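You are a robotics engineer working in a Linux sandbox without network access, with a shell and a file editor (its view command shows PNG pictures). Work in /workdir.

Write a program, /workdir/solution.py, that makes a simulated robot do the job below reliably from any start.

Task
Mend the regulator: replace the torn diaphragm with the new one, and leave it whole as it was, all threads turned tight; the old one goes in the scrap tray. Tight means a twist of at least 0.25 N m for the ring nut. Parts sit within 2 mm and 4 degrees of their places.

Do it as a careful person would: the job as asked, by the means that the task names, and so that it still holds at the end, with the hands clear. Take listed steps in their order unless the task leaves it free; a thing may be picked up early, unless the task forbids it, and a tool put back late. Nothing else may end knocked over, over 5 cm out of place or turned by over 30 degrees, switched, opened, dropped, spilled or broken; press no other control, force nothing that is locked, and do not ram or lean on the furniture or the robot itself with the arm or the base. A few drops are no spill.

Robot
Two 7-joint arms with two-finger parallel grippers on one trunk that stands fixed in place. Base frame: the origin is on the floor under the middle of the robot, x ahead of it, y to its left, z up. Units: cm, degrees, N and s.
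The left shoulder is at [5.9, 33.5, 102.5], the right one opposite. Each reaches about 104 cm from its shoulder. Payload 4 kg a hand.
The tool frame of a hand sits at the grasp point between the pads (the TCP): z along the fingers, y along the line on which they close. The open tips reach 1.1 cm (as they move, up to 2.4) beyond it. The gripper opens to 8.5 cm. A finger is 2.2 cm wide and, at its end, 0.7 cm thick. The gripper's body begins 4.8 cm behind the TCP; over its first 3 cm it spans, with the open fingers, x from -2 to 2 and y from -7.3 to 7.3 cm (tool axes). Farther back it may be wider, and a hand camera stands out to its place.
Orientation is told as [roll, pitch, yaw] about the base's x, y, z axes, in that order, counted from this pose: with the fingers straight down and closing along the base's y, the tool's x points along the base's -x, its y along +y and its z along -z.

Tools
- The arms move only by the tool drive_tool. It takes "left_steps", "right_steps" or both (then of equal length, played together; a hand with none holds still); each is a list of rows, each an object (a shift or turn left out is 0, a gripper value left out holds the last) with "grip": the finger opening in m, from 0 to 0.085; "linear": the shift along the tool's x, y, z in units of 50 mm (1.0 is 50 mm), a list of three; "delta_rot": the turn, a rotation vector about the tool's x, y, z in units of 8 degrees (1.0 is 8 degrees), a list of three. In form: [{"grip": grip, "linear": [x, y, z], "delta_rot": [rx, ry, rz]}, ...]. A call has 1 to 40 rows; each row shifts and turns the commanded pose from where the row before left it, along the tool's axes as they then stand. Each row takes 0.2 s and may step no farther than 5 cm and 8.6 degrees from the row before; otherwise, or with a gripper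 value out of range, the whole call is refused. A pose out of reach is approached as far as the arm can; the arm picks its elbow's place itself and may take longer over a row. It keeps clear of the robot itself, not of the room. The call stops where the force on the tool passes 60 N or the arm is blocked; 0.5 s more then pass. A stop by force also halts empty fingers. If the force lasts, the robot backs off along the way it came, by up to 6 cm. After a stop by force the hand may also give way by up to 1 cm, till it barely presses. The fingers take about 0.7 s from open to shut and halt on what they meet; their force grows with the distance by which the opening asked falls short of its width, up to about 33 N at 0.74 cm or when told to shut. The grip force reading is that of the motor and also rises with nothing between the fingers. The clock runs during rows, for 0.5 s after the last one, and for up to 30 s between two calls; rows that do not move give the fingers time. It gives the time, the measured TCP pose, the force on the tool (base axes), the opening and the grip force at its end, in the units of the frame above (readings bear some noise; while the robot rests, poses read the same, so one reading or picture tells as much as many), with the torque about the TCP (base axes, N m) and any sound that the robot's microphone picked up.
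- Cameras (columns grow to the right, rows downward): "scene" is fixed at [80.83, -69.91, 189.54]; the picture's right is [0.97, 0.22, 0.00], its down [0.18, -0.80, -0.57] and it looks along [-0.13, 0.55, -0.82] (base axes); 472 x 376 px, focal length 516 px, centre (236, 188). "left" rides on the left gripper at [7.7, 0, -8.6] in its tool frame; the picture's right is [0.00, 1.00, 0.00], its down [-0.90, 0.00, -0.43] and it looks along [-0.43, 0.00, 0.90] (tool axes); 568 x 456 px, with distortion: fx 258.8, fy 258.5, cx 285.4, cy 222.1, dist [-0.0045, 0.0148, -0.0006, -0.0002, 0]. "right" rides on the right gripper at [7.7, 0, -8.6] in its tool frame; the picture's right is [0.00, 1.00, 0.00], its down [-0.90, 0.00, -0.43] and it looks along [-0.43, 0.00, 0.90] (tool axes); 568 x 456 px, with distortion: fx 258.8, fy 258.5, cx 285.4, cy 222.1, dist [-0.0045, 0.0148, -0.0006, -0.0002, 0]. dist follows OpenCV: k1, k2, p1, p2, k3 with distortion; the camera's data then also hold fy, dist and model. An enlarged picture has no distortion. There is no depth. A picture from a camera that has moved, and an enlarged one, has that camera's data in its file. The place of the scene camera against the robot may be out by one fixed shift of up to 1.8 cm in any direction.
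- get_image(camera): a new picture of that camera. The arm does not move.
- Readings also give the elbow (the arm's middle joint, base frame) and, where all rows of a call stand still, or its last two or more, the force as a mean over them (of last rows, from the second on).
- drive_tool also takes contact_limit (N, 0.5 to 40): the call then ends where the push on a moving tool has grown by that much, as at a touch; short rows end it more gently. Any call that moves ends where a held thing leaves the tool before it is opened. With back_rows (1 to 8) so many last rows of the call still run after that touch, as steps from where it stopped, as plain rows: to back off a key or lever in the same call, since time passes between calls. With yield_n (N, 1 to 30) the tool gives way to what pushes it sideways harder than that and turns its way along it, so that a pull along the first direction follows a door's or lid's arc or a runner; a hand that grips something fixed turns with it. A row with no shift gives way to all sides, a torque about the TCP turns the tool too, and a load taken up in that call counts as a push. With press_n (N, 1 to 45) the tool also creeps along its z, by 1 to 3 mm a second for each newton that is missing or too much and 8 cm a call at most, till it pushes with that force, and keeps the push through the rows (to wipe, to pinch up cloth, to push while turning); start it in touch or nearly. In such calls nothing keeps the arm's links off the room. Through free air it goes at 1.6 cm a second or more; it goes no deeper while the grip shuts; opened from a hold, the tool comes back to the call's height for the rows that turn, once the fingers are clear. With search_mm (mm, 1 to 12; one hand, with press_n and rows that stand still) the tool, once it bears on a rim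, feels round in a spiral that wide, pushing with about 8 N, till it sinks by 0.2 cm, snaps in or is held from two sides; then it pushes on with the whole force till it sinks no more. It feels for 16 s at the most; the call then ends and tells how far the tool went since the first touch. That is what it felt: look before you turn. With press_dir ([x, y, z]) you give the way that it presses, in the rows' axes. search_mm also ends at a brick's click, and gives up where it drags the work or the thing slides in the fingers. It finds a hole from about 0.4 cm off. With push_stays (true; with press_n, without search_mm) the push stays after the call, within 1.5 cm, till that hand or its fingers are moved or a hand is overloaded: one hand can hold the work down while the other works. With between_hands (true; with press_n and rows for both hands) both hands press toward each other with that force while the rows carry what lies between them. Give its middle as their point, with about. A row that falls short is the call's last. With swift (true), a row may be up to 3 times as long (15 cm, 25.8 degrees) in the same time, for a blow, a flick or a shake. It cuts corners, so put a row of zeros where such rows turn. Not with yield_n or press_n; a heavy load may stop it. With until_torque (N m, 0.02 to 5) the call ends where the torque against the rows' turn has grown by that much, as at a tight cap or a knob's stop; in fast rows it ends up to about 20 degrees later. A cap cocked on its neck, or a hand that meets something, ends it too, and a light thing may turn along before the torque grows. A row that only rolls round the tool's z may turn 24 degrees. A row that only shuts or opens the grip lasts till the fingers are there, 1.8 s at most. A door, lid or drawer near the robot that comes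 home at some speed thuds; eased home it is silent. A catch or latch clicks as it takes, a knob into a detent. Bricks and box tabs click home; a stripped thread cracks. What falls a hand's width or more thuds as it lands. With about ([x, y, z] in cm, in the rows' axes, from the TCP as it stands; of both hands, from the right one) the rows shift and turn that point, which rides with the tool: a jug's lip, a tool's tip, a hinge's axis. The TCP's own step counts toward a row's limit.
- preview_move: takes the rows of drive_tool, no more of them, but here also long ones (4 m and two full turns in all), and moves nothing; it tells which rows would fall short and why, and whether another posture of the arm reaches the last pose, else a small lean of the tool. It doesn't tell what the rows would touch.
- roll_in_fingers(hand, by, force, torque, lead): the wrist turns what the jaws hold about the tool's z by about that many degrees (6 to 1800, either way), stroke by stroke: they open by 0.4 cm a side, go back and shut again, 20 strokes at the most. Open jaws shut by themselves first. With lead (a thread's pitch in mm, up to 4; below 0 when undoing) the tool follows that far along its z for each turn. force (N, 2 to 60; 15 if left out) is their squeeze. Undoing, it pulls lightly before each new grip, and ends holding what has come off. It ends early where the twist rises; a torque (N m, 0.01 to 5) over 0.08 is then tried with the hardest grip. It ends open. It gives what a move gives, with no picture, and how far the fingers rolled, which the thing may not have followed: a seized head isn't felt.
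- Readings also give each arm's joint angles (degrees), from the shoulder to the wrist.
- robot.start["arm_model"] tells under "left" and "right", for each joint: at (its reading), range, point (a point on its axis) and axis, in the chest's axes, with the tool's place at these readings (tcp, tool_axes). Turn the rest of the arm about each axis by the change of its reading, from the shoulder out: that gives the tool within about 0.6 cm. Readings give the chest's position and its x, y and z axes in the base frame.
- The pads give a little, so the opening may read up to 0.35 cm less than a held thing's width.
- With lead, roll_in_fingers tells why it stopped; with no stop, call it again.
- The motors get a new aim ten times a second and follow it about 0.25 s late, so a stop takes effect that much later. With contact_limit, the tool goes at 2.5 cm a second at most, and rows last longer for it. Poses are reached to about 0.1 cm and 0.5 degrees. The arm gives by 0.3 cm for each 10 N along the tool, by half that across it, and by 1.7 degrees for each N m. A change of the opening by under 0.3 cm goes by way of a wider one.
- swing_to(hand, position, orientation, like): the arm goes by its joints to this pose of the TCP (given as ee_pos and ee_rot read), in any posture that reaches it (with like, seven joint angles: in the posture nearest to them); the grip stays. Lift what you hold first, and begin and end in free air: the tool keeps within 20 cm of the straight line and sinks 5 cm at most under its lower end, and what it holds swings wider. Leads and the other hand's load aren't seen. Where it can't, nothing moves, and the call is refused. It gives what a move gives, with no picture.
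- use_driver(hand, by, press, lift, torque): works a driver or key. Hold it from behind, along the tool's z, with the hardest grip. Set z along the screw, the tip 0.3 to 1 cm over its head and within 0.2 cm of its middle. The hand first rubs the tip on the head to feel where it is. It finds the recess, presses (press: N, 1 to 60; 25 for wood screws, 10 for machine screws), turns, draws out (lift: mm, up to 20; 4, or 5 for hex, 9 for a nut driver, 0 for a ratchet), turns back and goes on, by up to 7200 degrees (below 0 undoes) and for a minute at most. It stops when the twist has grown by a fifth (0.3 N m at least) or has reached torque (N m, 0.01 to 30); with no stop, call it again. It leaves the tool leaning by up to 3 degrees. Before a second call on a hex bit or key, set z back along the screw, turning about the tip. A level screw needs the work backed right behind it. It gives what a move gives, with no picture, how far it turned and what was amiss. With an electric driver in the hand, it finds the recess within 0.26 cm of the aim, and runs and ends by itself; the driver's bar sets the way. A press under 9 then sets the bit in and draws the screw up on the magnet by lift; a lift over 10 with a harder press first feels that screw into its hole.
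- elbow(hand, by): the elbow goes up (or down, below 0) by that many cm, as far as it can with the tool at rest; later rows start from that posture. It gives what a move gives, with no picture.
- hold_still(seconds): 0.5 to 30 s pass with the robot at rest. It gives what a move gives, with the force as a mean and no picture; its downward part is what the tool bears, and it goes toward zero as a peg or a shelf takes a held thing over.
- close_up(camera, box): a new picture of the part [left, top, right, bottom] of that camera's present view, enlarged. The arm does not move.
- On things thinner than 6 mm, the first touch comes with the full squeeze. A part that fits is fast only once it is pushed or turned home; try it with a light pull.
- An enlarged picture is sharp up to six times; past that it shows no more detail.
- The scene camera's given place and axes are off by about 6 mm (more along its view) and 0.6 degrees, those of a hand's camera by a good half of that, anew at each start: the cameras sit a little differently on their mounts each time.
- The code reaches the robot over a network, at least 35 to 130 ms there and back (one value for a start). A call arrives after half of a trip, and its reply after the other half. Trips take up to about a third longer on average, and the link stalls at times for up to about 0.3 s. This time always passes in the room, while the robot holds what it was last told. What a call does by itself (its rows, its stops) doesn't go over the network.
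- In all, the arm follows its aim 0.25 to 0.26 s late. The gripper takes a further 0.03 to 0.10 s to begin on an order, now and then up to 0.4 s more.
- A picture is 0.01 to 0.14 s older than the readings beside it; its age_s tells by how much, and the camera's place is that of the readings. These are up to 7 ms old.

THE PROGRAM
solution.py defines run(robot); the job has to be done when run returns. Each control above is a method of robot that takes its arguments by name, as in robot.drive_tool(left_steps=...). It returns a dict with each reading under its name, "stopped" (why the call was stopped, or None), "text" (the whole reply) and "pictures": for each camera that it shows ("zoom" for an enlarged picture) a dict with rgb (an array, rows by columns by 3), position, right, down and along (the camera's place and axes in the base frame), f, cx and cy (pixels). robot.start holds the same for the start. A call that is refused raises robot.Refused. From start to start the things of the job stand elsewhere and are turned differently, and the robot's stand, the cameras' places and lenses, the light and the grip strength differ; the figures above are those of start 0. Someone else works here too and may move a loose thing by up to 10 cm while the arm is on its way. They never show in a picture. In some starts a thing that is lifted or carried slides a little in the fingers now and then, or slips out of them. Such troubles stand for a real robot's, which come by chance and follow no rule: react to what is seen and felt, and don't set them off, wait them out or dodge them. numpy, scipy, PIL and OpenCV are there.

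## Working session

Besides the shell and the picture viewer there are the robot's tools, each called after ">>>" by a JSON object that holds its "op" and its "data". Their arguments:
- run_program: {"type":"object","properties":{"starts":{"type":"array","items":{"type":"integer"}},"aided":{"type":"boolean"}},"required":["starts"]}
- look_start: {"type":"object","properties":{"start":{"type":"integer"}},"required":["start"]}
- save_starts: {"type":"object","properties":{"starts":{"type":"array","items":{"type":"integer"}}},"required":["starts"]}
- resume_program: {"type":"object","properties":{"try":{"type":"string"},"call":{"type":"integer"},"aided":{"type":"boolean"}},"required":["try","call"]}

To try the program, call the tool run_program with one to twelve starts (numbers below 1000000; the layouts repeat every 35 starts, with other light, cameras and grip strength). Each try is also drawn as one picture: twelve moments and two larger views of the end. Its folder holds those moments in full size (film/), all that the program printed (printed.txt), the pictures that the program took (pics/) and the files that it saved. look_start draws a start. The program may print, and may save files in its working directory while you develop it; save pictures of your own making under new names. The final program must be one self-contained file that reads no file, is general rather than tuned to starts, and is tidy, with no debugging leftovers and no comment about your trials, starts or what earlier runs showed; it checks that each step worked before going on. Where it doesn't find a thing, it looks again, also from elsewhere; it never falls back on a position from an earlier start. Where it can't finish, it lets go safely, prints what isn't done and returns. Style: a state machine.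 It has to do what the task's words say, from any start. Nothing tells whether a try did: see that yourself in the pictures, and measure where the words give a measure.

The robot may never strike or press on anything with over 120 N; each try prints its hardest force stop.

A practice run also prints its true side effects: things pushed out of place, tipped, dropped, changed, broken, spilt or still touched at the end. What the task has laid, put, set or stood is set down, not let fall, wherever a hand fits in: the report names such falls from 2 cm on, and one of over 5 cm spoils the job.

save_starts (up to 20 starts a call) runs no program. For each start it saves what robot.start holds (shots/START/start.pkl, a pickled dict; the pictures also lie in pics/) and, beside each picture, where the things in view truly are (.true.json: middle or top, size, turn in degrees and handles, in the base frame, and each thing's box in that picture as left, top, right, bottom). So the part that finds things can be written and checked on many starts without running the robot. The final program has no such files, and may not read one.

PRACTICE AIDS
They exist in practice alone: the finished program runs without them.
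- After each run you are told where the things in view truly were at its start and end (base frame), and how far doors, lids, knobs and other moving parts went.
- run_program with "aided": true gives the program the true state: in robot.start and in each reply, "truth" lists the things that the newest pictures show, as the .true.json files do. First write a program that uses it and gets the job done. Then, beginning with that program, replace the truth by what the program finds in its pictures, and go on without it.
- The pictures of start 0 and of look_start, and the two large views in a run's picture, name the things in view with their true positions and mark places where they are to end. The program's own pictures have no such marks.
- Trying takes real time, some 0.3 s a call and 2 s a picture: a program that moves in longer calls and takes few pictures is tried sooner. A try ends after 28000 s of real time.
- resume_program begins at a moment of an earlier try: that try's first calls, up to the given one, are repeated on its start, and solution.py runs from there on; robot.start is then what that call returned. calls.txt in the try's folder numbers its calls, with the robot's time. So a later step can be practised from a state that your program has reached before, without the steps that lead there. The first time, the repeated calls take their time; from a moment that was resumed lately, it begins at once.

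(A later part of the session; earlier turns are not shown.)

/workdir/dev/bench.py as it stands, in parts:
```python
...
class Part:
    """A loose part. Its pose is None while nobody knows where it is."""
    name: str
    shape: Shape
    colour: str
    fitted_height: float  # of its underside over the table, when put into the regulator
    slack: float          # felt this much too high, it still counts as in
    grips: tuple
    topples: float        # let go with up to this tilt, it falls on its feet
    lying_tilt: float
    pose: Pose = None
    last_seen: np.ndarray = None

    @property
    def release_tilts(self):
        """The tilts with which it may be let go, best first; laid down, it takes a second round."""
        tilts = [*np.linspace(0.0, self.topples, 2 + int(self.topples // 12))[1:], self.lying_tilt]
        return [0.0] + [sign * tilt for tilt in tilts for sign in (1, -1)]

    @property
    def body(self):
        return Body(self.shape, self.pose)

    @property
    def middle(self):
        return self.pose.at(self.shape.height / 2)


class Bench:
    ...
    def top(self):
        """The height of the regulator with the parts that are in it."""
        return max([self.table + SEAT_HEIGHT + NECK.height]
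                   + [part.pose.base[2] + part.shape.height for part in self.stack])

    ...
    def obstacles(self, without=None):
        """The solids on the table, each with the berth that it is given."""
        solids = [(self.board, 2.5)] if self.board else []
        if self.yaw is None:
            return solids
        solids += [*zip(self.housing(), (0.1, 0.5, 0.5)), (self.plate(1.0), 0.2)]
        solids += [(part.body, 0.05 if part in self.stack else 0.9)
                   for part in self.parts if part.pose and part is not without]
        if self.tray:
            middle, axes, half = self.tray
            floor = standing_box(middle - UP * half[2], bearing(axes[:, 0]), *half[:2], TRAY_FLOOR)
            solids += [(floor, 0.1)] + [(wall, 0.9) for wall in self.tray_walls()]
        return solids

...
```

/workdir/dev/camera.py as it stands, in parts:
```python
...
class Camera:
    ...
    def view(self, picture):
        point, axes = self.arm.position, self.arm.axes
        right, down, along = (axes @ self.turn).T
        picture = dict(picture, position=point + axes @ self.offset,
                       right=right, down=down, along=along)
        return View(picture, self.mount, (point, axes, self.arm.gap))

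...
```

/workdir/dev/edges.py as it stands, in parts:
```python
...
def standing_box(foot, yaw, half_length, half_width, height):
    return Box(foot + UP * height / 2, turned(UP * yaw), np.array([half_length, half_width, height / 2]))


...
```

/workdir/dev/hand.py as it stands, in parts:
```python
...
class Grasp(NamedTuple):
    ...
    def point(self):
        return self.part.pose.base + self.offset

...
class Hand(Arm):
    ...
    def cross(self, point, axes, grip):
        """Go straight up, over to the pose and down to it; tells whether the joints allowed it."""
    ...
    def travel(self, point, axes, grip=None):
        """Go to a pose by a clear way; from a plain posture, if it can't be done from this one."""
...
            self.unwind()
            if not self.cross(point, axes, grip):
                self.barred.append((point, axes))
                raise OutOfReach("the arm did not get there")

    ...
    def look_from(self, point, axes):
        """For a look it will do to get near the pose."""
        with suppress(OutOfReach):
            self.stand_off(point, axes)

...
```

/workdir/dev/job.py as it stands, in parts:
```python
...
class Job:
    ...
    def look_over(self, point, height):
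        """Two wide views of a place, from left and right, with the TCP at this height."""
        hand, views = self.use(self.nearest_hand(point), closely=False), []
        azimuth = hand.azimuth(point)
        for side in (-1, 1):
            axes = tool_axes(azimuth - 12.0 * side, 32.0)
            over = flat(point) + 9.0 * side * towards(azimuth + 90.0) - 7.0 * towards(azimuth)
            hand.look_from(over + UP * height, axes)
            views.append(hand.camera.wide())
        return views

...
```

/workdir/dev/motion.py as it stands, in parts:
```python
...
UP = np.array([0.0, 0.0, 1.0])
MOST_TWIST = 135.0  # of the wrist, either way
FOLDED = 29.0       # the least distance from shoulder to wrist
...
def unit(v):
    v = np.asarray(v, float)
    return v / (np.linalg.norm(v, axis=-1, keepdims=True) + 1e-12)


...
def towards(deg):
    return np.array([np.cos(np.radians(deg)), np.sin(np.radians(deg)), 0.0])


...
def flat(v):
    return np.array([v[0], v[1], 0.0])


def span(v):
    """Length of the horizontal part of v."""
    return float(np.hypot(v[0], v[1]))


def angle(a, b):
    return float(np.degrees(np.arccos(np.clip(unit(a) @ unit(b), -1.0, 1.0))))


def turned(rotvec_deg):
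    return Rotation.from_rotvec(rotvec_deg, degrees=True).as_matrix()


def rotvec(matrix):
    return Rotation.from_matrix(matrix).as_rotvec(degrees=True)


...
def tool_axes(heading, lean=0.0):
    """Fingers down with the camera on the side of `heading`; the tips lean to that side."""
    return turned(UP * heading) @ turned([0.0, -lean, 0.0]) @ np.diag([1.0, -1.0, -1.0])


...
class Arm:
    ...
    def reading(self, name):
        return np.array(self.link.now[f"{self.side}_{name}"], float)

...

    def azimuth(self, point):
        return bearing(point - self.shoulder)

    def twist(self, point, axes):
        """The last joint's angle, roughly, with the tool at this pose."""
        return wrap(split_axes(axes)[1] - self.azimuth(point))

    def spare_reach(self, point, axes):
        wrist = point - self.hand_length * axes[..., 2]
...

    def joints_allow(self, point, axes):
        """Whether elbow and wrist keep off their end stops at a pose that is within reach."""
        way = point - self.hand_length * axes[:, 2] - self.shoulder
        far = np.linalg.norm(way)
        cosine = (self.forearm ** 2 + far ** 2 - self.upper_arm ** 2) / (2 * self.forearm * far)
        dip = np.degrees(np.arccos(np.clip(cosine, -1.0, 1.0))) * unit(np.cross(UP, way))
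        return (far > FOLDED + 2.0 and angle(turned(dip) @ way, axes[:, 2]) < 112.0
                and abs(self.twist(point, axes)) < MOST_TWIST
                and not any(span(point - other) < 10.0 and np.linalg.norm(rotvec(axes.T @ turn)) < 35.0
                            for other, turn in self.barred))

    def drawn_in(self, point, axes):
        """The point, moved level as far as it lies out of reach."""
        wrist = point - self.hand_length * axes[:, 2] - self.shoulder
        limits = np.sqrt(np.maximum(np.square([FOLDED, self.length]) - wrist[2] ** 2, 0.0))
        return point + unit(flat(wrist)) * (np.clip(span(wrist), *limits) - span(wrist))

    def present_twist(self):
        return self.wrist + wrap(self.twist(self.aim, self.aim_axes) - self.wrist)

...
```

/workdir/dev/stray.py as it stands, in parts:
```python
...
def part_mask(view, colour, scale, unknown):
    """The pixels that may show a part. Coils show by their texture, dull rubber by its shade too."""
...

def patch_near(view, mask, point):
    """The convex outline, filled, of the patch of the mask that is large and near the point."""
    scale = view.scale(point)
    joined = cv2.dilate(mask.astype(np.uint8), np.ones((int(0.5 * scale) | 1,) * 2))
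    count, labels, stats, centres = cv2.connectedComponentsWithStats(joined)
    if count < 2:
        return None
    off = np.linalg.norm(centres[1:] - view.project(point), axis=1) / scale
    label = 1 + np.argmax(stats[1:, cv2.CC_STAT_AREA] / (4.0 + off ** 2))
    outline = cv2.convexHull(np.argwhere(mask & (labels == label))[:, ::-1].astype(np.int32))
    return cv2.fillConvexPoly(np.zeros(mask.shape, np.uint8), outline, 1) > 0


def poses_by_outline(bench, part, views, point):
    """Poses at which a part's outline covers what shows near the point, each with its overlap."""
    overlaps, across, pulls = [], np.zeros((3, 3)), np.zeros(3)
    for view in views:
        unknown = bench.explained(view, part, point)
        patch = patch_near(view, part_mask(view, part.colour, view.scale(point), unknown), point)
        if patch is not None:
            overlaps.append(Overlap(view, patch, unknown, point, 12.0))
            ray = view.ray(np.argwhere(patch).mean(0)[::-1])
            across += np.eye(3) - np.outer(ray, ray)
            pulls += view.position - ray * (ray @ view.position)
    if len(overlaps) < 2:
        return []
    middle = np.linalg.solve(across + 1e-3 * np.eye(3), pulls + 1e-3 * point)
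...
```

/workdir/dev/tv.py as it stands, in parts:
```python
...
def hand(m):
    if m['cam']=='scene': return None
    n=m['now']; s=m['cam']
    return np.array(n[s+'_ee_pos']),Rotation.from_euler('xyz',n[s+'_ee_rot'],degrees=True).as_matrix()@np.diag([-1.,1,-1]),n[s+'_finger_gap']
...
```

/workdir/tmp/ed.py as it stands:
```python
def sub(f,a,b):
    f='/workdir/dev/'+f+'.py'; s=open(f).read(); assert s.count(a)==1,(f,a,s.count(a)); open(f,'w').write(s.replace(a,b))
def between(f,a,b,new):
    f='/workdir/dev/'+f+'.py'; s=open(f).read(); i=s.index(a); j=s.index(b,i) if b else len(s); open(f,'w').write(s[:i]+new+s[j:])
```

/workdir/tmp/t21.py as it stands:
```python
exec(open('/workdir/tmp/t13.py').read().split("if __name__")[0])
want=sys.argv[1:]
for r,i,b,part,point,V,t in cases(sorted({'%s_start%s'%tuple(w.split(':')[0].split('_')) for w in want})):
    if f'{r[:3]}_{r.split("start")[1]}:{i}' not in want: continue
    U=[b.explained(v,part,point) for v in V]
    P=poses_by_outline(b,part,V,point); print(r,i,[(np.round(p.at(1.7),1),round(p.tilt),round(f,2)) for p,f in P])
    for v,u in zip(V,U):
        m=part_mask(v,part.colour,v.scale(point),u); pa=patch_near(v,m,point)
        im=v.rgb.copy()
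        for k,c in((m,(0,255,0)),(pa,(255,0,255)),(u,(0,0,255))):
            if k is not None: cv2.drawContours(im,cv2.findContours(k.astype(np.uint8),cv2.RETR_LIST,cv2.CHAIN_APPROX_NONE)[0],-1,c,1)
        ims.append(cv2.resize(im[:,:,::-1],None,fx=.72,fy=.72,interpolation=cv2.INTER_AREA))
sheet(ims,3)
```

View /workdir/tmp/a.png

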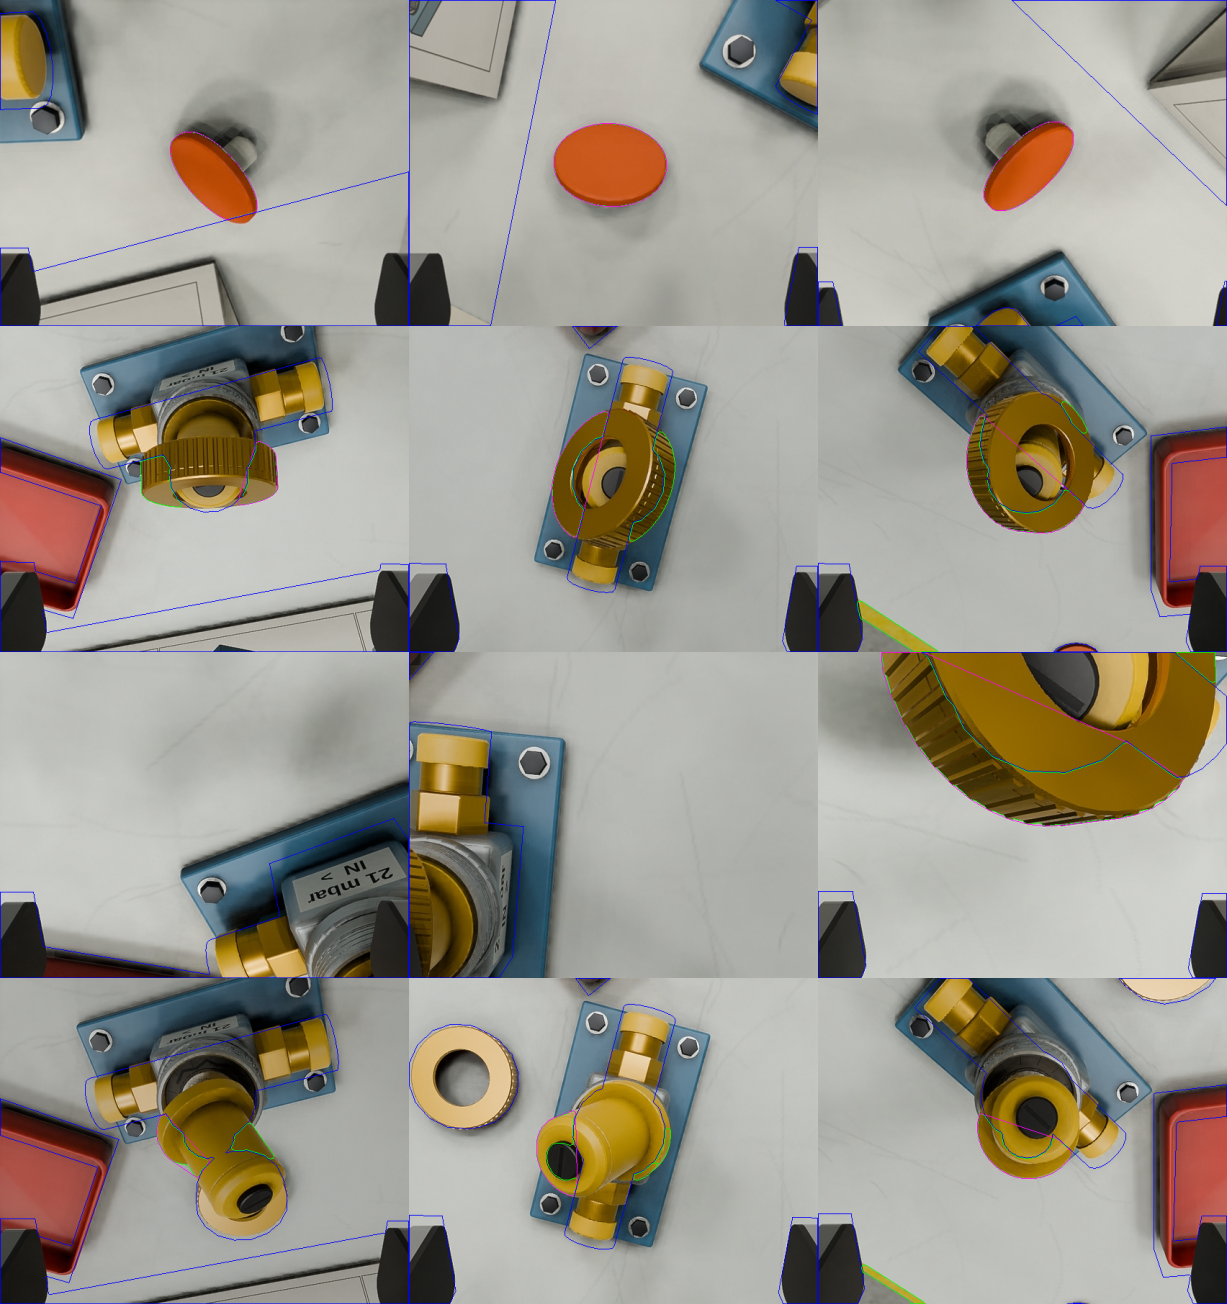

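```bash
cd /workdir; export OMP_NUM_THREADS=1; cat > tmp/e.py <<'E'
from ed import *
sub('stray','''def patch_near(view, mask, point):
    """The convex outline, filled, of the patch of the mask that is large and near the point."""
    scale = view.scale(point)
    joined = cv2.dilate(mask.astype(np.uint8), np.ones((int(0.5 * scale) | 1,) * 2))
''','''def patch_near(view, colour, unknown, point):
    """The convex outline, filled, of the patch of a colour that is large and near the point."""
    scale = view.scale(point)
    mask, gap = part_mask(view, colour, scale, unknown), 3.0 if colour in view.colours else 0.5
    joined = cv2.dilate(mask.astype(np.uint8), np.ones((int(gap * scale) | 1,) * 2))
''')
sub('stray','patch_near(view, part_mask(view, part.colour, view.scale(point), unknown), point)','patch_near(view, part.colour, unknown, point)')
sub('stray','''    label = 1 + np.argmax(stats[1:, cv2.CC_STAT_AREA] / (4.0 + off ** 2))
''','''    label = 1 + np.argmax(np.bincount(labels[mask], minlength=count)[1:] / (4.0 + off ** 2))
''')
sub('stray','count, labels, stats, centres = cv2','count, labels, _, centres = cv2')
sub('bench','''        if self.tray:
            middle, axes, half = self.tray
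            floor''','''        if self.in_doubt and any(part.pose is None and part is not without for part in self.parts):
            solids.append((standing_box(self.foot, self.yaw, 3.5, 3.5, self.top() - self.table), 2.5))
        if self.tray:
            middle, axes, half = self.tray
            floor''')
between('motion','''    @property
    def wound_up''','''    def azimuth(''','''    @property
    def wound_up(self):
        """Whether the wrist has flipped over, as may happen when the tool leans far."""
        bent = abs(self.reading("joint angles")[5]) > 35.0
        return bent and abs(self.present_twist() - self.wrist) > 70.0

''')
sub('hand','''        awkward = self.wound_up and not self.hold and angle(axes[:, 2], -UP) < 45.0
        if awkward or not self.cross(point, axes, grip):''','''        plain = not self.hold and angle(axes[:, 2], -UP) < 45.0
        if not self.cross(point, axes, grip) or (plain and self.wound_up):''')
between('motion','''    def joints_allow(self''','''    def drawn_in''','''    def wrist_bend(self, point, axes):
        """The angle between forearm and tool at a pose, with the elbow up."""
        way = point - self.hand_length * axes[:, 2] - self.shoulder
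        far = np.linalg.norm(way)
        cosine = (self.forearm ** 2 + far ** 2 - self.upper_arm ** 2) / (2 * self.forearm * far)
        dip = np.degrees(np.arccos(np.clip(cosine, -1.0, 1.0))) * unit(np.cross(UP, way))
        return angle(turned(dip) @ way, axes[:, 2])

    def joints_allow(self, point, axes):
        """Whether elbow and wrist keep off their end stops at a pose that is within reach."""
        barred = any(span(point - other) < 10.0 and np.linalg.norm(rotvec(axes.T @ turn)) < 35.0
                     for other, turn in self.barred)
        return (abs(self.twist(point, axes)) < MOST_TWIST and self.wrist_bend(point, axes) < 112.0
                and self.spare_reach(point, axes) < self.length - FOLDED - 2.0 and not barred)

''')
sub('job','''            axes = tool_axes(azimuth - 12.0 * side, 32.0)
            over = flat(point) + 9.0 * side * towards(azimuth + 90.0) - 7.0 * towards(azimuth)
            hand.look_from(over + UP * height, axes)
''','''            over = flat(point) + 9.0 * side * towards(azimuth + 90.0) + UP * height
            for lean, back in ((32.0, 7.0), (20.0, 3.0), (10.0, 0.0)):
                pose = over - back * towards(azimuth), tool_axes(azimuth - 12.0 * side, lean)
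                if hand.wrist_bend(*pose) > 15.0:
                    break
            hand.look_from(*pose)
''')
E
cd tmp && python3 e.py; cd ..; sed -i 's/pa=patch_near(v,m,point)/pa=patch_near(v,part.colour,u,point)/' tmp/t21.py; python3 tmp/t13.py | grep -v "spring None" | cut -c1-110
```

```text
025_start1 33 ring nut [52.43 30.91 74.74] tilt 1 | true ([52.4, 30.9, 74.8], 0) 7.7s []
026_start6 18 ring nut [68.48  9.33 75.14] tilt 169 | true ([68.5, 9.3, 75.2], 171) 6.5s []
026_start6 24 ring nut [70.82 11.14 76.67] tilt 91 | true ([70.7, 11.3, 76.9], 90) 3.6s []
028_start17 37 new diaphragm [ 70.41 -21.15  75.03] tilt 0 | true ([70.4, -21.1, 75.1], 0) 3.4s []
028_start2 24 new diaphragm [ 67.39 -20.6   75.14] tilt 0 | true ([67.4, -20.6, 75.1], 0) 4.0s []
029_start2 39 new diaphragm [ 62.79 -13.28  75.09] tilt 0 | true ([62.8, -13.3, 75.1], 0) 4.5s []
029_start5 71 bonnet [73.18 19.66 76.25] tilt 1 | true ([73.1, 19.6, 76.4], 0) 5.7s []
030_start15 47 spring [68.89 57.23 75.72] tilt 0 | true ([69.0, 57.3, 75.7], 0) 1.1s []
031_start0 19 bonnet [ 65.12 -10.83  76.12] tilt 100 | true ([65.2, -10.7, 75.8], 100) 6.4s []
032_start0 19 bonnet [ 65.51 -10.47  76.14] tilt 100 | true ([65.9, -10.1, 75.7], 100) 6.1s []
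032_start0 24 bonnet [65.1  -9.79 76.04] tilt 100 | true ([65.5, -10.1, 75.8], 100) 5.1s []
032_start0 30 spring [66.85 -0.29 74.89] tilt 90 | true ([67.0, -0.1, 75.0], 90) 1.8s []
032_start0 45 spring [55.46 10.13 74.89] tilt 90 | true ([55.5, 10.1, 75.0], 90) 1.1s []
032_start0 51 torn diaphragm [ 59.29 -14.26  75.8 ] tilt 129 | true None 4.7s []
032_start0 56 torn diaphragm [ 57.24 -13.27  75.81] tilt 129 | true None 3.9s []
032_start0 62 torn diaphragm [ 72.95 -19.56  75.28] tilt 1 | true None 5.7s []
032_start15 19 bonnet [46.17 52.83 76.08] tilt 100 | true ([46.4, 53.1, 75.8], 100) 4.2s []
032_start15 25 bonnet [56.48 33.21 76.41] tilt 1 | true ([56.5, 33.2, 76.4], 0) 5.8s []
032_start15 30 spring [45.73 52.79 74.93] tilt 90 | true ([45.8, 52.9, 75.0], 90) 1.4s []
032_start15 35 spring [63.13 56.74 74.93] tilt 90 | true ([63.2, 56.8, 75.0], 90) 1.2s []
032_start15 40 spring [63.09 56.66 74.93] tilt 90 | true ([63.2, 56.8, 75.0], 90) 1.1s []
032_start15 58 spring [63.09 56.82 74.94] tilt 90 | true ([63.2, 56.8, 75.0], 90) 1.4s []
032_start15 63 spring [63.03 56.57 74.94] tilt 90 | true ([63.2, 56.8, 75.0], 90) 1.1s []
032_start15 81 spring [63.07 56.79 74.93] tilt 90 | true ([63.2, 56.8, 75.0], 90) 1.2s []
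032_start15 86 spring [63.01 56.72 74.93] tilt 90 | true ([63.2, 56.8, 75.0], 90) 1.1s []
033_start1 17 bonnet [47.01 43.95 82.2 ] tilt 0 | true ([47.0, 44.0, 82.3], 0) 8.8s []
033_start17 17 bonnet None | true ([62.3, -9.0, 75.8], 100) 5.9s []
033_start17 20 bonnet [62.47 -9.26 76.06] tilt 100 | true ([62.3, -9.0, 75.8], 100) 5.9s []
034_start39 42 bonnet [60.67 -4.75 76.27] tilt 0 | true ([60.7, -4.8, 76.4], 0) 4.3s []
034_start40 29 new diaphragm None | true ([71.0, -20.5, 75.1], 0) 1.1s []
034_start40 32 new diaphragm [ 70.93 -20.55  75.16] tilt 0 | true ([71.0, -20.5, 75.1], 0) 4.8s []
034_start42 42 bonnet [52.11 -2.69 76.39] tilt 1 | true ([52.1, -2.6, 76.4], 0) 6.0s []
034_start42 45 spring [60.76  1.42 81.85] tilt 0 | true ([60.8, 1.5, 81.8], 0) 1.5s []
034_start43 34 new diaphragm [ 73.14 -25.75  75.09] tilt 0 | true ([73.1, -25.8, 75.1], 0) 4.8s []
035_start0 28 new diaphragm [64.05  6.05 75.01] tilt 0 | true ([64.0, 6.0, 75.1], 0) 2.8s []
035_start0 33 new diaphragm [64.04  6.03 75.05] tilt 0 | true ([64.0, 6.0, 75.1], 0) 4.5s []
035_start0 39 ring nut [70.23 -5.08 74.73] tilt 1 | true ([70.2, -5.1, 74.8], 0) 7.3s []
035_start12 28 new diaphragm [84.24 -7.55 74.99] tilt 4 | true ([84.3, -7.6, 75.1], 0) 3.1s []
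035_start12 34 new diaphragm [59.84 16.63 75.34] tilt 129 | true ([59.2, 16.9, 75.1], 130) 2.7s []
035_start12 39 new diaphragm [59.9  16.69 75.37] tilt 128 | true ([59.3, 17.0, 75.1], 129) 2.7s []
035_start12 44 new diaphragm [56.88 15.37 74.84] tilt 0 | true ([56.8, 15.4, 75.1], 0) 3.0s []
035_start12 48 bonnet [73.06  0.14 76.08] tilt 100 | true ([73.6, 0.3, 75.8], 100) 6.6s []
035_start12 51 bonnet [73.31 -0.   76.07] tilt 100 | true ([73.6, 0.3, 75.8], 100) 7.1s []
035_start12 56 bonnet [50.01 -3.4  76.19] tilt 100 | true ([50.4, -3.1, 75.7], 100) 6.1s []
035_start12 61 bonnet [50.28 -3.08 76.38] tilt 0 | true ([50.3, -3.1, 76.4], 0) 7.1s []
035_start12 64 spring [64.26  4.9  81.84] tilt 1 | true ([64.2, 4.9, 81.8], 0) 1.5s []
035_start14 18 new diaphragm [65.47 31.26 74.87] tilt 1 | true ([65.5, 31.2, 75.1], 0) 2.8s []
035_start14 21 ring nut [47.08 44.31 83.18] tilt 48 | true ([47.1, 44.4, 83.3], 47) 4.7s []
035_start14 26 ring nut None | true ([47.1, 44.4, 83.3], 47) 0.5s []
035_start14 29 ring nut [47.38 53.23 74.62] tilt 0 | true ([47.4, 53.2, 74.8], 0) 3.6s []
035_start14 32 ring nut [47.44 53.2  74.68] tilt 1 | true ([47.4, 53.2, 74.8], 0) 4.6s []
035_start14 35 bonnet [47.02 43.93 82.14] tilt 0 | true ([47.0, 43.9, 82.3], 0) 5.5s []
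035_start14 38 bonnet [46.92 44.29 83.6 ] tilt 36 | true ([46.5, 44.7, 84.4], 32) 6.9s []
035_start14 43 bonnet [40.07 54.97 76.16] tilt 0 | true ([40.1, 55.0, 76.4], 0) 6.1s []
035_start14 46 spring [47.1  43.88 81.83] tilt 2 | true ([47.1, 43.9, 81.8], 0) 1.4s []
035_start14 50 torn diaphragm None | true ([48.3, 44.7, 81.5], 0) 1.9s []
035_start17 28 new diaphragm [ 75.74 -22.91  75.04] tilt 2 | true ([75.7, -22.9, 75.1], 0) 3.3s []
035_start18 28 new diaphragm [61.78 -5.58 74.97] tilt 0 | true ([61.8, -5.6, 75.1], 0) 4.7s []
035_start18 34 new diaphragm [55.36 -0.03 74.93] tilt 1 | true ([55.3, 0.0, 75.1], 0) 2.8s []
035_start18 41 ring nut [58.42 16.   74.71] tilt 1 | true ([58.4, 16.0, 74.8], 0) 3.6s []
035_start18 46 bonnet [52.35  5.95 76.19] tilt 0 | true ([52.4, 5.9, 76.4], 0) 5.2s []
035_start18 51 spring [55.31 10.98 75.72] tilt 0 | true ([55.4, 11.0, 75.7], 0) 1.1s []
035_start3 18 new diaphragm [59.14 16.6  74.93] tilt 0 | true ([59.1, 16.6, 75.1], 0) 2.8s []
035_start3 34 ring nut [63.35 -7.03 74.82] tilt 0 | true ([63.3, -7.0, 74.8], 0) 3.0s []
035_start3 39 bonnet [57.02 -0.35 76.05] tilt 100 | true ([57.3, -0.7, 75.8], 100) 4.7s []
```

```bash
cd /workdir && ls && wc -l dev/*.py && ls runs | tail -5 && ls data && cat build.sh keep.sh
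```

```text
build.sh
data
dev
keep.sh
mont.py
pics
runs
shots
solution.py
start0
tmp
   184 dev/aided1.py
   197 dev/aided2.py
   236 dev/bench.py
   154 dev/camera.py
     8 dev/data.py
    17 dev/droptest.py
    21 dev/e1.py
    38 dev/e2.py
   238 dev/edges.py
   225 dev/find.py
   354 dev/hand.py
    30 dev/instest.py
   456 dev/job.py
    56 dev/lib0.py
   282 dev/motion.py
    30 dev/off.py
    70 dev/probe.py
    22 dev/shapes.py
    13 dev/stages.py
   130 dev/stray.py
    42 dev/tumble.py
    65 dev/tv.py
  2868 total
035_start12
035_start14
035_start17
035_start18
035_start3
018_start0
022_start1
022_start12
022_start14
022_start17
022_start3
022_start5
023_start15
023_start2
025_start1
026_start6
028_start12
028_start15
028_start17
028_start2
028_start5
028_start6
029_start2
029_start5
030_start15
031_start0
032_start0
032_start15
033_start1
033_start17
034_start35
034_start36
034_start37
034_start38
034_start39
034_start40
034_start41
034_start42
034_start43
034_start44
035_start0
035_start12
035_start14
035_start17
035_start18
035_start3
#!/bin/bash
# usage: build.sh [extra dev files...]
cd /workdir; cat dev/{motion,camera,edges,shapes,find,bench,stray,hand,job}.py "$@" > solution.py; python3 -m py_compile solution.py && wc -l solution.py; rm -rf __pycache__
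#!/bin/bash
# keep.sh 025 : copy runs to data (pics + meta only)
cd /workdir; for d in runs/$1_*; do n=$(basename $d); mkdir -p data/$n; cp -r $d/pics $d/meta.pkl $d/printed.txt $d/log.txt $d/calls.txt data/$n/ 2>/dev/null; done; du -sh data | cut -f1; df -h /workdir | tail -1
```

```bash
cd /workdir && cat dev/motion.py dev/camera.py
```

```text
"""Mend the regulator: take it apart, swap the diaphragm, put it together and tighten the nut."""
from collections import Counter
from contextlib import suppress
from dataclasses import dataclass, field
from enum import Enum, auto
from functools import cache, cached_property
from itertools import combinations, compress, product
from typing import NamedTuple

import cv2
import numpy as np
from scipy.ndimage import gaussian_filter1d
from scipy.spatial.transform import Rotation

UP = np.array([0.0, 0.0, 1.0])
MOST_TWIST = 135.0  # of the wrist, either way
FOLDED = 29.0       # the least distance from shoulder to wrist


# ---------------------------------------------------------------- geometry

def unit(v):
    v = np.asarray(v, float)
    return v / (np.linalg.norm(v, axis=-1, keepdims=True) + 1e-12)


def wrap(deg):
    return (deg + 180.0) % 360.0 - 180.0


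def towards(deg):
    return np.array([np.cos(np.radians(deg)), np.sin(np.radians(deg)), 0.0])


def bearing(v):
    return float(np.degrees(np.arctan2(v[1], v[0])))


def flat(v):
    return np.array([v[0], v[1], 0.0])


def span(v):
    """Length of the horizontal part of v."""
    return float(np.hypot(v[0], v[1]))


def angle(a, b):
    return float(np.degrees(np.arccos(np.clip(unit(a) @ unit(b), -1.0, 1.0))))


def turned(rotvec_deg):
    return Rotation.from_rotvec(rotvec_deg, degrees=True).as_matrix()


def rotvec(matrix):
    return Rotation.from_matrix(matrix).as_rotvec(degrees=True)


def swing(a, b):
    """The shortest turn that takes direction a to direction b, as a rotation vector."""
    return unit(np.cross(a, b)) * angle(a, b)


def tool_axes(heading, lean=0.0):
    """Fingers down with the camera on the side of `heading`; the tips lean to that side."""
    return turned(UP * heading) @ turned([0.0, -lean, 0.0]) @ np.diag([1.0, -1.0, -1.0])


def split_axes(axes):
    """A tool's axes as its swing away from straight down and its heading."""
    away = swing(-UP, axes[:, 2])
    return away, bearing((turned(away).T @ axes)[:, 0])


def tip_reach(gap):
    """How far the finger tips stand beyond the TCP at this opening."""
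    return 2.4 - 1.3 * (gap / 8.5) ** 2


# ---------------------------------------------------------------- the arms

class Trouble(Exception):
    """A step did not work out; the state machine looks again and decides what comes next."""


class OutOfReach(Trouble):
    """The arm's joints did not let it get to a pose."""


class Link:
    """The robot together with its newest readings."""

    def __init__(self, robot):
        self.robot = robot
        self.now = dict(robot.start)

    def call(self, control, **arguments):
        try:
            reply = getattr(self.robot, control)(**arguments)
        except self.robot.Refused as refusal:
            raise Trouble(f"{control} was refused: {refusal}") from None
        self.now.update(reply)
        return reply


class Arm:
    """One arm: keeps track of its commanded pose and turns poses into rows."""

    def __init__(self, link, side):
        self.link, self.side = link, side
        model = link.now["arm_model"][side]
        joints = np.array(model["point"])
        self.shoulder = np.array(link.now["chest position"]) + [*joints[0][:2], joints[1][2]]
        self.hand_length = np.linalg.norm(model["tcp"] - joints[5])
        self.upper_arm = np.linalg.norm(joints[3] - joints[1])
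        self.forearm = np.linalg.norm(joints[5] - joints[3])
        self.length = self.upper_arm + self.forearm - 1.5
        self.barred = []  # poses that the arm could not get to
        self.wrist_sign = np.sign(model["axis"][6][2])
        self.free_height = max(self.position[2], self.shoulder[2]) + 4.0
        self.home = flat(self.shoulder) + [30.0, 0.0, self.free_height + 8.0]
        self.home_posture = [*self.reading("joint angles")[:6].tolist(), 0.0]
        self.aim, self.aim_axes = self.position, self.axes
        self.in_free_air = True

    def reading(self, name):
        return np.array(self.link.now[f"{self.side}_{name}"], float)

    @property
    def position(self):
        return self.reading("ee_pos")

    @property
    def axes(self):
        turn = Rotation.from_euler("xyz", self.reading("ee_rot"), degrees=True)
        return turn.as_matrix() @ np.diag([-1.0, 1.0, -1.0])

    @property
    def gap(self):
        return float(self.reading("finger_gap"))

    @property
    def wrist(self):
        """The last joint's angle, counted anticlockwise from above."""
        return self.wrist_sign * self.reading("joint angles")[6]

    @property
    def wound_up(self):
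        """Whether the wrist has flipped over, as may happen when the tool leans far."""
        bent = abs(self.reading("joint angles")[5]) > 35.0
        return bent and abs(self.present_twist() - self.wrist) > 70.0

    def azimuth(self, point):
        return bearing(point - self.shoulder)

    def twist(self, point, axes):
        """The last joint's angle, roughly, with the tool at this pose."""
        return wrap(split_axes(axes)[1] - self.azimuth(point))

    def spare_reach(self, point, axes):
        wrist = point - self.hand_length * axes[..., 2]
        return self.length - np.linalg.norm(wrist - self.shoulder, axis=-1)

    def wrist_bend(self, point, axes):
        """The angle between forearm and tool at a pose, with the elbow up."""
        way = point - self.hand_length * axes[:, 2] - self.shoulder
        far = np.linalg.norm(way)
        cosine = (self.forearm ** 2 + far ** 2 - self.upper_arm ** 2) / (2 * self.forearm * far)
        dip = np.degrees(np.arccos(np.clip(cosine, -1.0, 1.0))) * unit(np.cross(UP, way))
        return angle(turned(dip) @ way, axes[:, 2])

    def joints_allow(self, point, axes):
        """Whether elbow and wrist keep off their end stops at a pose that is within reach."""
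        barred = any(span(point - other) < 10.0 and np.linalg.norm(rotvec(axes.T @ turn)) < 35.0
                     for other, turn in self.barred)
        return (abs(self.twist(point, axes)) < MOST_TWIST and self.wrist_bend(point, axes) < 112.0
                and self.spare_reach(point, axes) < self.length - FOLDED - 2.0 and not barred)

    def drawn_in(self, point, axes):
        """The point, moved level as far as it lies out of reach."""
        wrist = point - self.hand_length * axes[:, 2] - self.shoulder
        limits = np.sqrt(np.maximum(np.square([FOLDED, self.length]) - wrist[2] ** 2, 0.0))
        return point + unit(flat(wrist)) * (np.clip(span(wrist), *limits) - span(wrist))

    def present_twist(self):
        return self.wrist + wrap(self.twist(self.aim, self.aim_axes) - self.wrist)

    def sweep(self, point, axes):
        """Poses on the straight way to a pose, both ends too; the wrist keeps off its end stop."""
        away0, heading0 = split_axes(self.aim_axes)
        away1 = split_axes(axes)[0]
        change = (self.twist(point, axes) - self.present_twist()
                  + wrap(self.azimuth(point) - self.azimuth(self.aim)))
        count = 2 + int(np.linalg.norm(point - self.aim) / 0.6
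                        + (abs(change) + np.linalg.norm(away1 - away0)) / 10.0)
        return [(self.aim + s * (point - self.aim),
                 turned(away0 + s * (away1 - away0)) @ tool_axes(heading0 + s * change))
                for s in np.linspace(0.0, 1.0, count)]

    def move(self, point, axes=None, pace=3.0, grip=None, **options):
        """Go straight to a pose; tells whether the arm got there without a stop."""
        point = np.asarray(point, float)
        poses = [(point, self.aim_axes)] if axes is None else self.sweep(point, axes)
        return self.follow(poses, pace, grip, **options)

    def shift(self, by, **options):
        return self.move(self.aim + by, **options)

    def follow(self, poses, pace=3.0, grip=None, spin=8.0, **options):
        """Run along a list of poses in rows of at most `pace` cm and `spin` degrees."""
        poses = [(self.aim, self.aim_axes)] + list(poses)
        cost = np.cumsum([0.0] + [
            max(np.linalg.norm(b[0] - a[0]) / pace,
                np.linalg.norm(rotvec(a[1].T @ b[1])) / spin, 1e-9)
            for a, b in zip(poses, poses[1:])])
        count = int(np.ceil(cost[-1]))
        stations = []
        for s in np.arange(1, count + 1) * cost[-1] / count:
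            i = min(int(np.searchsorted(cost, s)), len(poses) - 1)
            (p0, a0), (p1, a1) = poses[i - 1], poses[i]
            share = (s - cost[i - 1]) / (cost[i] - cost[i - 1])
            stations.append((p0 + share * (p1 - p0), a0 @ turned(share * rotvec(a0.T @ a1))))
        return all(self.drive(stations[i:i + 40], grip, **options)
                   for i in range(0, count, 40))

    def drive(self, stations, grip=None, **options):
        rows, (point, axes) = [], (self.aim, self.aim_axes)
        for next_point, next_axes in stations:
            rows.append({"linear": (axes.T @ (next_point - point) / 5.0).round(6).tolist(),
                         "delta_rot": (rotvec(axes.T @ next_axes) / 8.0).round(6).tolist()})
            point, axes = next_point, next_axes
        if grip is not None:
            rows[0]["grip"] = float(np.clip(grip, 0.0, 8.5)) / 100.0
        reply = self.link.call("drive_tool", **{f"{self.side}_steps": rows}, **options)
        arrived = not reply["stopped"] and "out of reach" not in reply["text"]
        if arrived:
            self.aim, self.aim_axes = point, axes
            if np.linalg.norm(self.reading("ft_force")) < 2.0 and self.in_free_air:
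                self.trim_aim()
        elif "on the row's line" in (reply["stopped"] or ""):
            way = unit(point - self.aim)
            self.aim = self.aim + way * (way @ (self.position - self.aim))
            if np.linalg.norm(rotvec(axes.T @ self.aim_axes)) > 0.01:
                self.aim, self.aim_axes = self.position, self.axes
        else:
            self.aim, self.aim_axes = self.position, self.axes
        return arrived

    def rise(self):
        """Go up into free air and bring the tool upright, rolling away from the wrist's end stop."""
        excess = self.wrist - np.clip(self.wrist, -MOST_TWIST, MOST_TWIST)
        axes = tool_axes(split_axes(self.aim_axes)[1] - excess)
        self.follow([(self.drawn_in(flat(self.aim) + UP * self.free_height, axes), axes)])

    def unwind(self):
        """Swing the arm back into a plain posture."""
        self.rise()
        self.link.call("swing_to", hand=self.side, position=self.home.tolist(),
                       orientation=[0.0, 0.0, 180.0], like=self.home_posture)
        self.aim, self.aim_axes = self.position, self.axes

    def park(self):
        """Go up and out of the way, in front of the own shoulder."""
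        self.rise()
        axes = tool_axes(np.copysign(90.0, self.present_twist()))
        if self.wound_up or not self.move(self.home, axes):
            self.unwind()

        self.drive([(self.aim, self.aim_axes)], opening)

    def force(self, rows=4):
        """The mean force on the resting tool."""
        self.link.call("drive_tool", **{f"{self.side}_steps": [{}] * rows})
        return self.reading("mean force")

    def trim_aim(self):
        """In free air the measured pose scatters round the commanded one: lean towards it."""
        miss, skew = self.position - self.aim, rotvec(self.axes @ self.aim_axes.T)
        self.aim = self.aim + miss * (0.15 if np.linalg.norm(miss) < 0.16 else 0.7)
        self.aim_axes = turned(skew * (0.15 if np.linalg.norm(skew) < 0.6 else 0.7)) @ self.aim_axes


# ---------------------------------------------------------------- pictures

class View:
    """A picture freed of distortion, with the place of its camera and of the hand under it."""

    def __init__(self, picture, mount=np.zeros(6), hand=None):
        self.rgb = np.ascontiguousarray(picture["rgb"])
        self.f = float(picture["f"])
        self.centre = np.array([picture["cx"], picture["cy"]], float) - 0.5
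        self.blank = np.zeros(self.rgb.shape[:2], bool)
        if picture.get("dist") is not None:
            lens = np.array([[self.f, 0, self.centre[0]],
                             [0, picture.get("fy", self.f), self.centre[1]], [0, 0, 1]])
            plain = lens.copy()
            plain[1, 1] = self.f
            self.rgb, filled = (
                cv2.undistort(image, lens, np.array(picture["dist"], float), None, plain)
                for image in (self.rgb, np.ones(self.blank.shape, np.float32)))
            self.blank = cv2.erode(filled, np.ones((5, 5))) < 0.99
        self.size = np.array(self.rgb.shape[1::-1])
        self.given_position = np.array(picture["position"], float)
        self.given_axes = Rotation.from_matrix(np.column_stack(
            [picture["right"], picture["down"], picture["along"]])).as_matrix()
        self.hand = hand
        self.remount(mount)

    def remount(self, mount):
        """Correct the camera's given place by a shift and a turn in its own axes."""
        self.position = self.given_position + self.given_axes @ mount[:3]
        self.axes = self.given_axes @ turned(mount[3:])

    def project(self, points):
        local = (np.asarray(points) - self.position) @ self.axes
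        return self.centre + self.f * local[..., :2] / np.maximum(local[..., 2:], 0.5)

    def ray(self, pixels):
        across = (np.asarray(pixels, float) - self.centre) / self.f
        return unit(np.concatenate([across, np.ones_like(across[..., :1])], -1) @ self.axes.T)

    def on_level(self, pixels, height):
        ray = self.ray(pixels)
        return self.position + ray * (height - self.position[2]) / np.minimum(ray[..., 2:], -1e-3)

    def scale(self, point):
        """Pixels to the centimetre at this point."""
        return self.f / max((point - self.position) @ self.axes[:, 2], 0.5)

    def inside(self, pixels, border=0):
        return np.all((pixels >= border) & (pixels <= self.size - 1 - border), -1)

    def lookup(self, image, pixels):
        """The image's values at the nearest pixels."""
        index = np.clip(np.rint(pixels), 0, self.size - 1).astype(int)
        return image[index[..., 1], index[..., 0]]

    def cover(self, hulls):
        """The pixels covered by convex bodies, each given by its corners."""
        mask = np.zeros(self.rgb.shape[:2], np.uint8)
        for corners in hulls:
            pixels = np.rint(8 * self.project(corners).clip(-4000, 4000)).astype(np.int32)
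            cv2.fillConvexPoly(mask, cv2.convexHull(pixels), 1, shift=3)
        return mask > 0

    def cover_box(self, box):
        """The pixels covered by a box, which may reach behind the camera."""
        rays = self.ray(np.stack(np.meshgrid(*map(np.arange, self.size)), -1)) @ box.axes + 1e-9
        eye = (self.position - box.middle) @ box.axes
        near, far = ((side * np.sign(rays) * box.half - eye) / rays for side in (-1, 1))
        return np.maximum(near.max(-1), 0.0) < far.min(-1)

    @cached_property
    def hidden(self):
        """The pixels that show nothing, or the hand that carries the camera."""
        if self.hand is None:
            return self.blank
        point, axes, gap = self.hand
        return self.blank | self.cover([point + corners @ axes.T for corners in hand_blocks(gap)])

    @cached_property
    def colours(self):
        """Masks of the telling colours, with the light's own cast taken out."""
        rgb = cv2.GaussianBlur(self.rgb, (0, 0), 0.7).astype(np.float32) + 1.0
        top, low = rgb.max(2), rgb.min(2)
        pale = (top > 90) & (low > 0.75 * top)
        if pale.mean() > 0.05:
            cast = np.median(rgb[pale], 0)
            rgb *= cast.mean() / cast
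        hue, depth, value = cv2.split(cv2.cvtColor(rgb, cv2.COLOR_RGB2HSV))
        hue, lit = wrap(hue), value > 35
        return {"brass": lit & (hue > 27) & (hue < 60) & (depth > 0.17),
                "orange": lit & (hue > 11.5) & (hue <= 27) & (depth > 0.35),
                "red": lit & (hue > -14) & (hue <= 12) & (depth > 0.25),
                "blue": lit & (hue > -175) & (hue < -135) & (depth > 0.16),
                "grey": (depth < 0.25) | ~lit}

    @cached_property
    def busy(self):
        """The pixels at which the lightness changes sharply."""
        light = np.log(cv2.GaussianBlur(self.rgb.astype(np.float32).mean(2), (0, 0), 1.2) + 20.0)
        return np.hypot(*np.gradient(light)) > 0.018

    @cached_property
    def tones(self):
        """Lightness and warmth of colour, the two cues for edges."""
        rgb = np.sqrt(cv2.GaussianBlur(self.rgb.astype(np.float32), (0, 0), 1.0) / 255.0)
        return np.dstack([rgb.mean(2), rgb[..., 0] - rgb[..., 2]])


def block(xs, ys, zs):
    return np.array([(x, y, z) for x in xs for y in ys for z in zs], float)


def hand_blocks(gap):
    """The hand as its camera sees it: convex blocks in the tool's axes."""
    tip, half = tip_reach(gap), gap / 2
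    finger = [block((-1.15, 1.15), (half - 0.05, half + 0.85), (tip - 3.9, tip + 0.05)),
              block((-1.0, 1.0), (half + 0.3, half + 1.75), (tip - 3.9, tip - 0.5)),
              np.vstack([block((-1.6, 1.6), (half + 0.1, half + 2.3), (tip - 3.6,)),
                         block((-2.0, 2.0), (1.0, 7.3), (-6.0, -8.0))])]
    return finger + [corners * [1, -1, 1] for corners in finger] + [
        block((-3.2, 3.2), (-4.0, 4.0), (-6.2, -8.0))]


class Camera:
    """The camera on a hand. Its place follows from the tool's, with a mount that is measured."""

    def __init__(self, link, arm):
        self.link, self.arm = link, arm
        self.lens = View(link.now["pictures"][arm.side])
        self.offset = arm.axes.T @ (self.lens.position - arm.position)
        self.turn = arm.axes.T @ self.lens.axes
        self.mount = np.zeros(6)
        self.measured = False

    def view(self, picture):
        point, axes = self.arm.position, self.arm.axes
        right, down, along = (axes @ self.turn).T
        picture = dict(picture, position=point + axes @ self.offset,
                       right=right, down=down, along=along)
        return View(picture, self.mount, (point, axes, self.arm.gap))

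    def wide(self):
        return self.view(self.link.call("get_image", camera=self.arm.side)["pictures"][self.arm.side])

    def close(self, point, radius):
        """An enlarged picture of what lies within `radius` of the point."""
        local = (self.arm.axes.T @ (point - self.arm.position) - self.offset) @ self.turn
        scale = self.lens.f / max(local[2], 3.0)
        half = np.minimum(radius * scale * np.array([1.25, 1.0]), self.lens.size / 2 - 1)
        middle = np.clip(self.lens.centre + scale * local[:2], half, self.lens.size - half)
        box = np.concatenate([middle - half, middle + half]).astype(int).tolist()
        return self.view(self.link.call("close_up", camera=self.arm.side, box=box)["pictures"]["zoom"])
```

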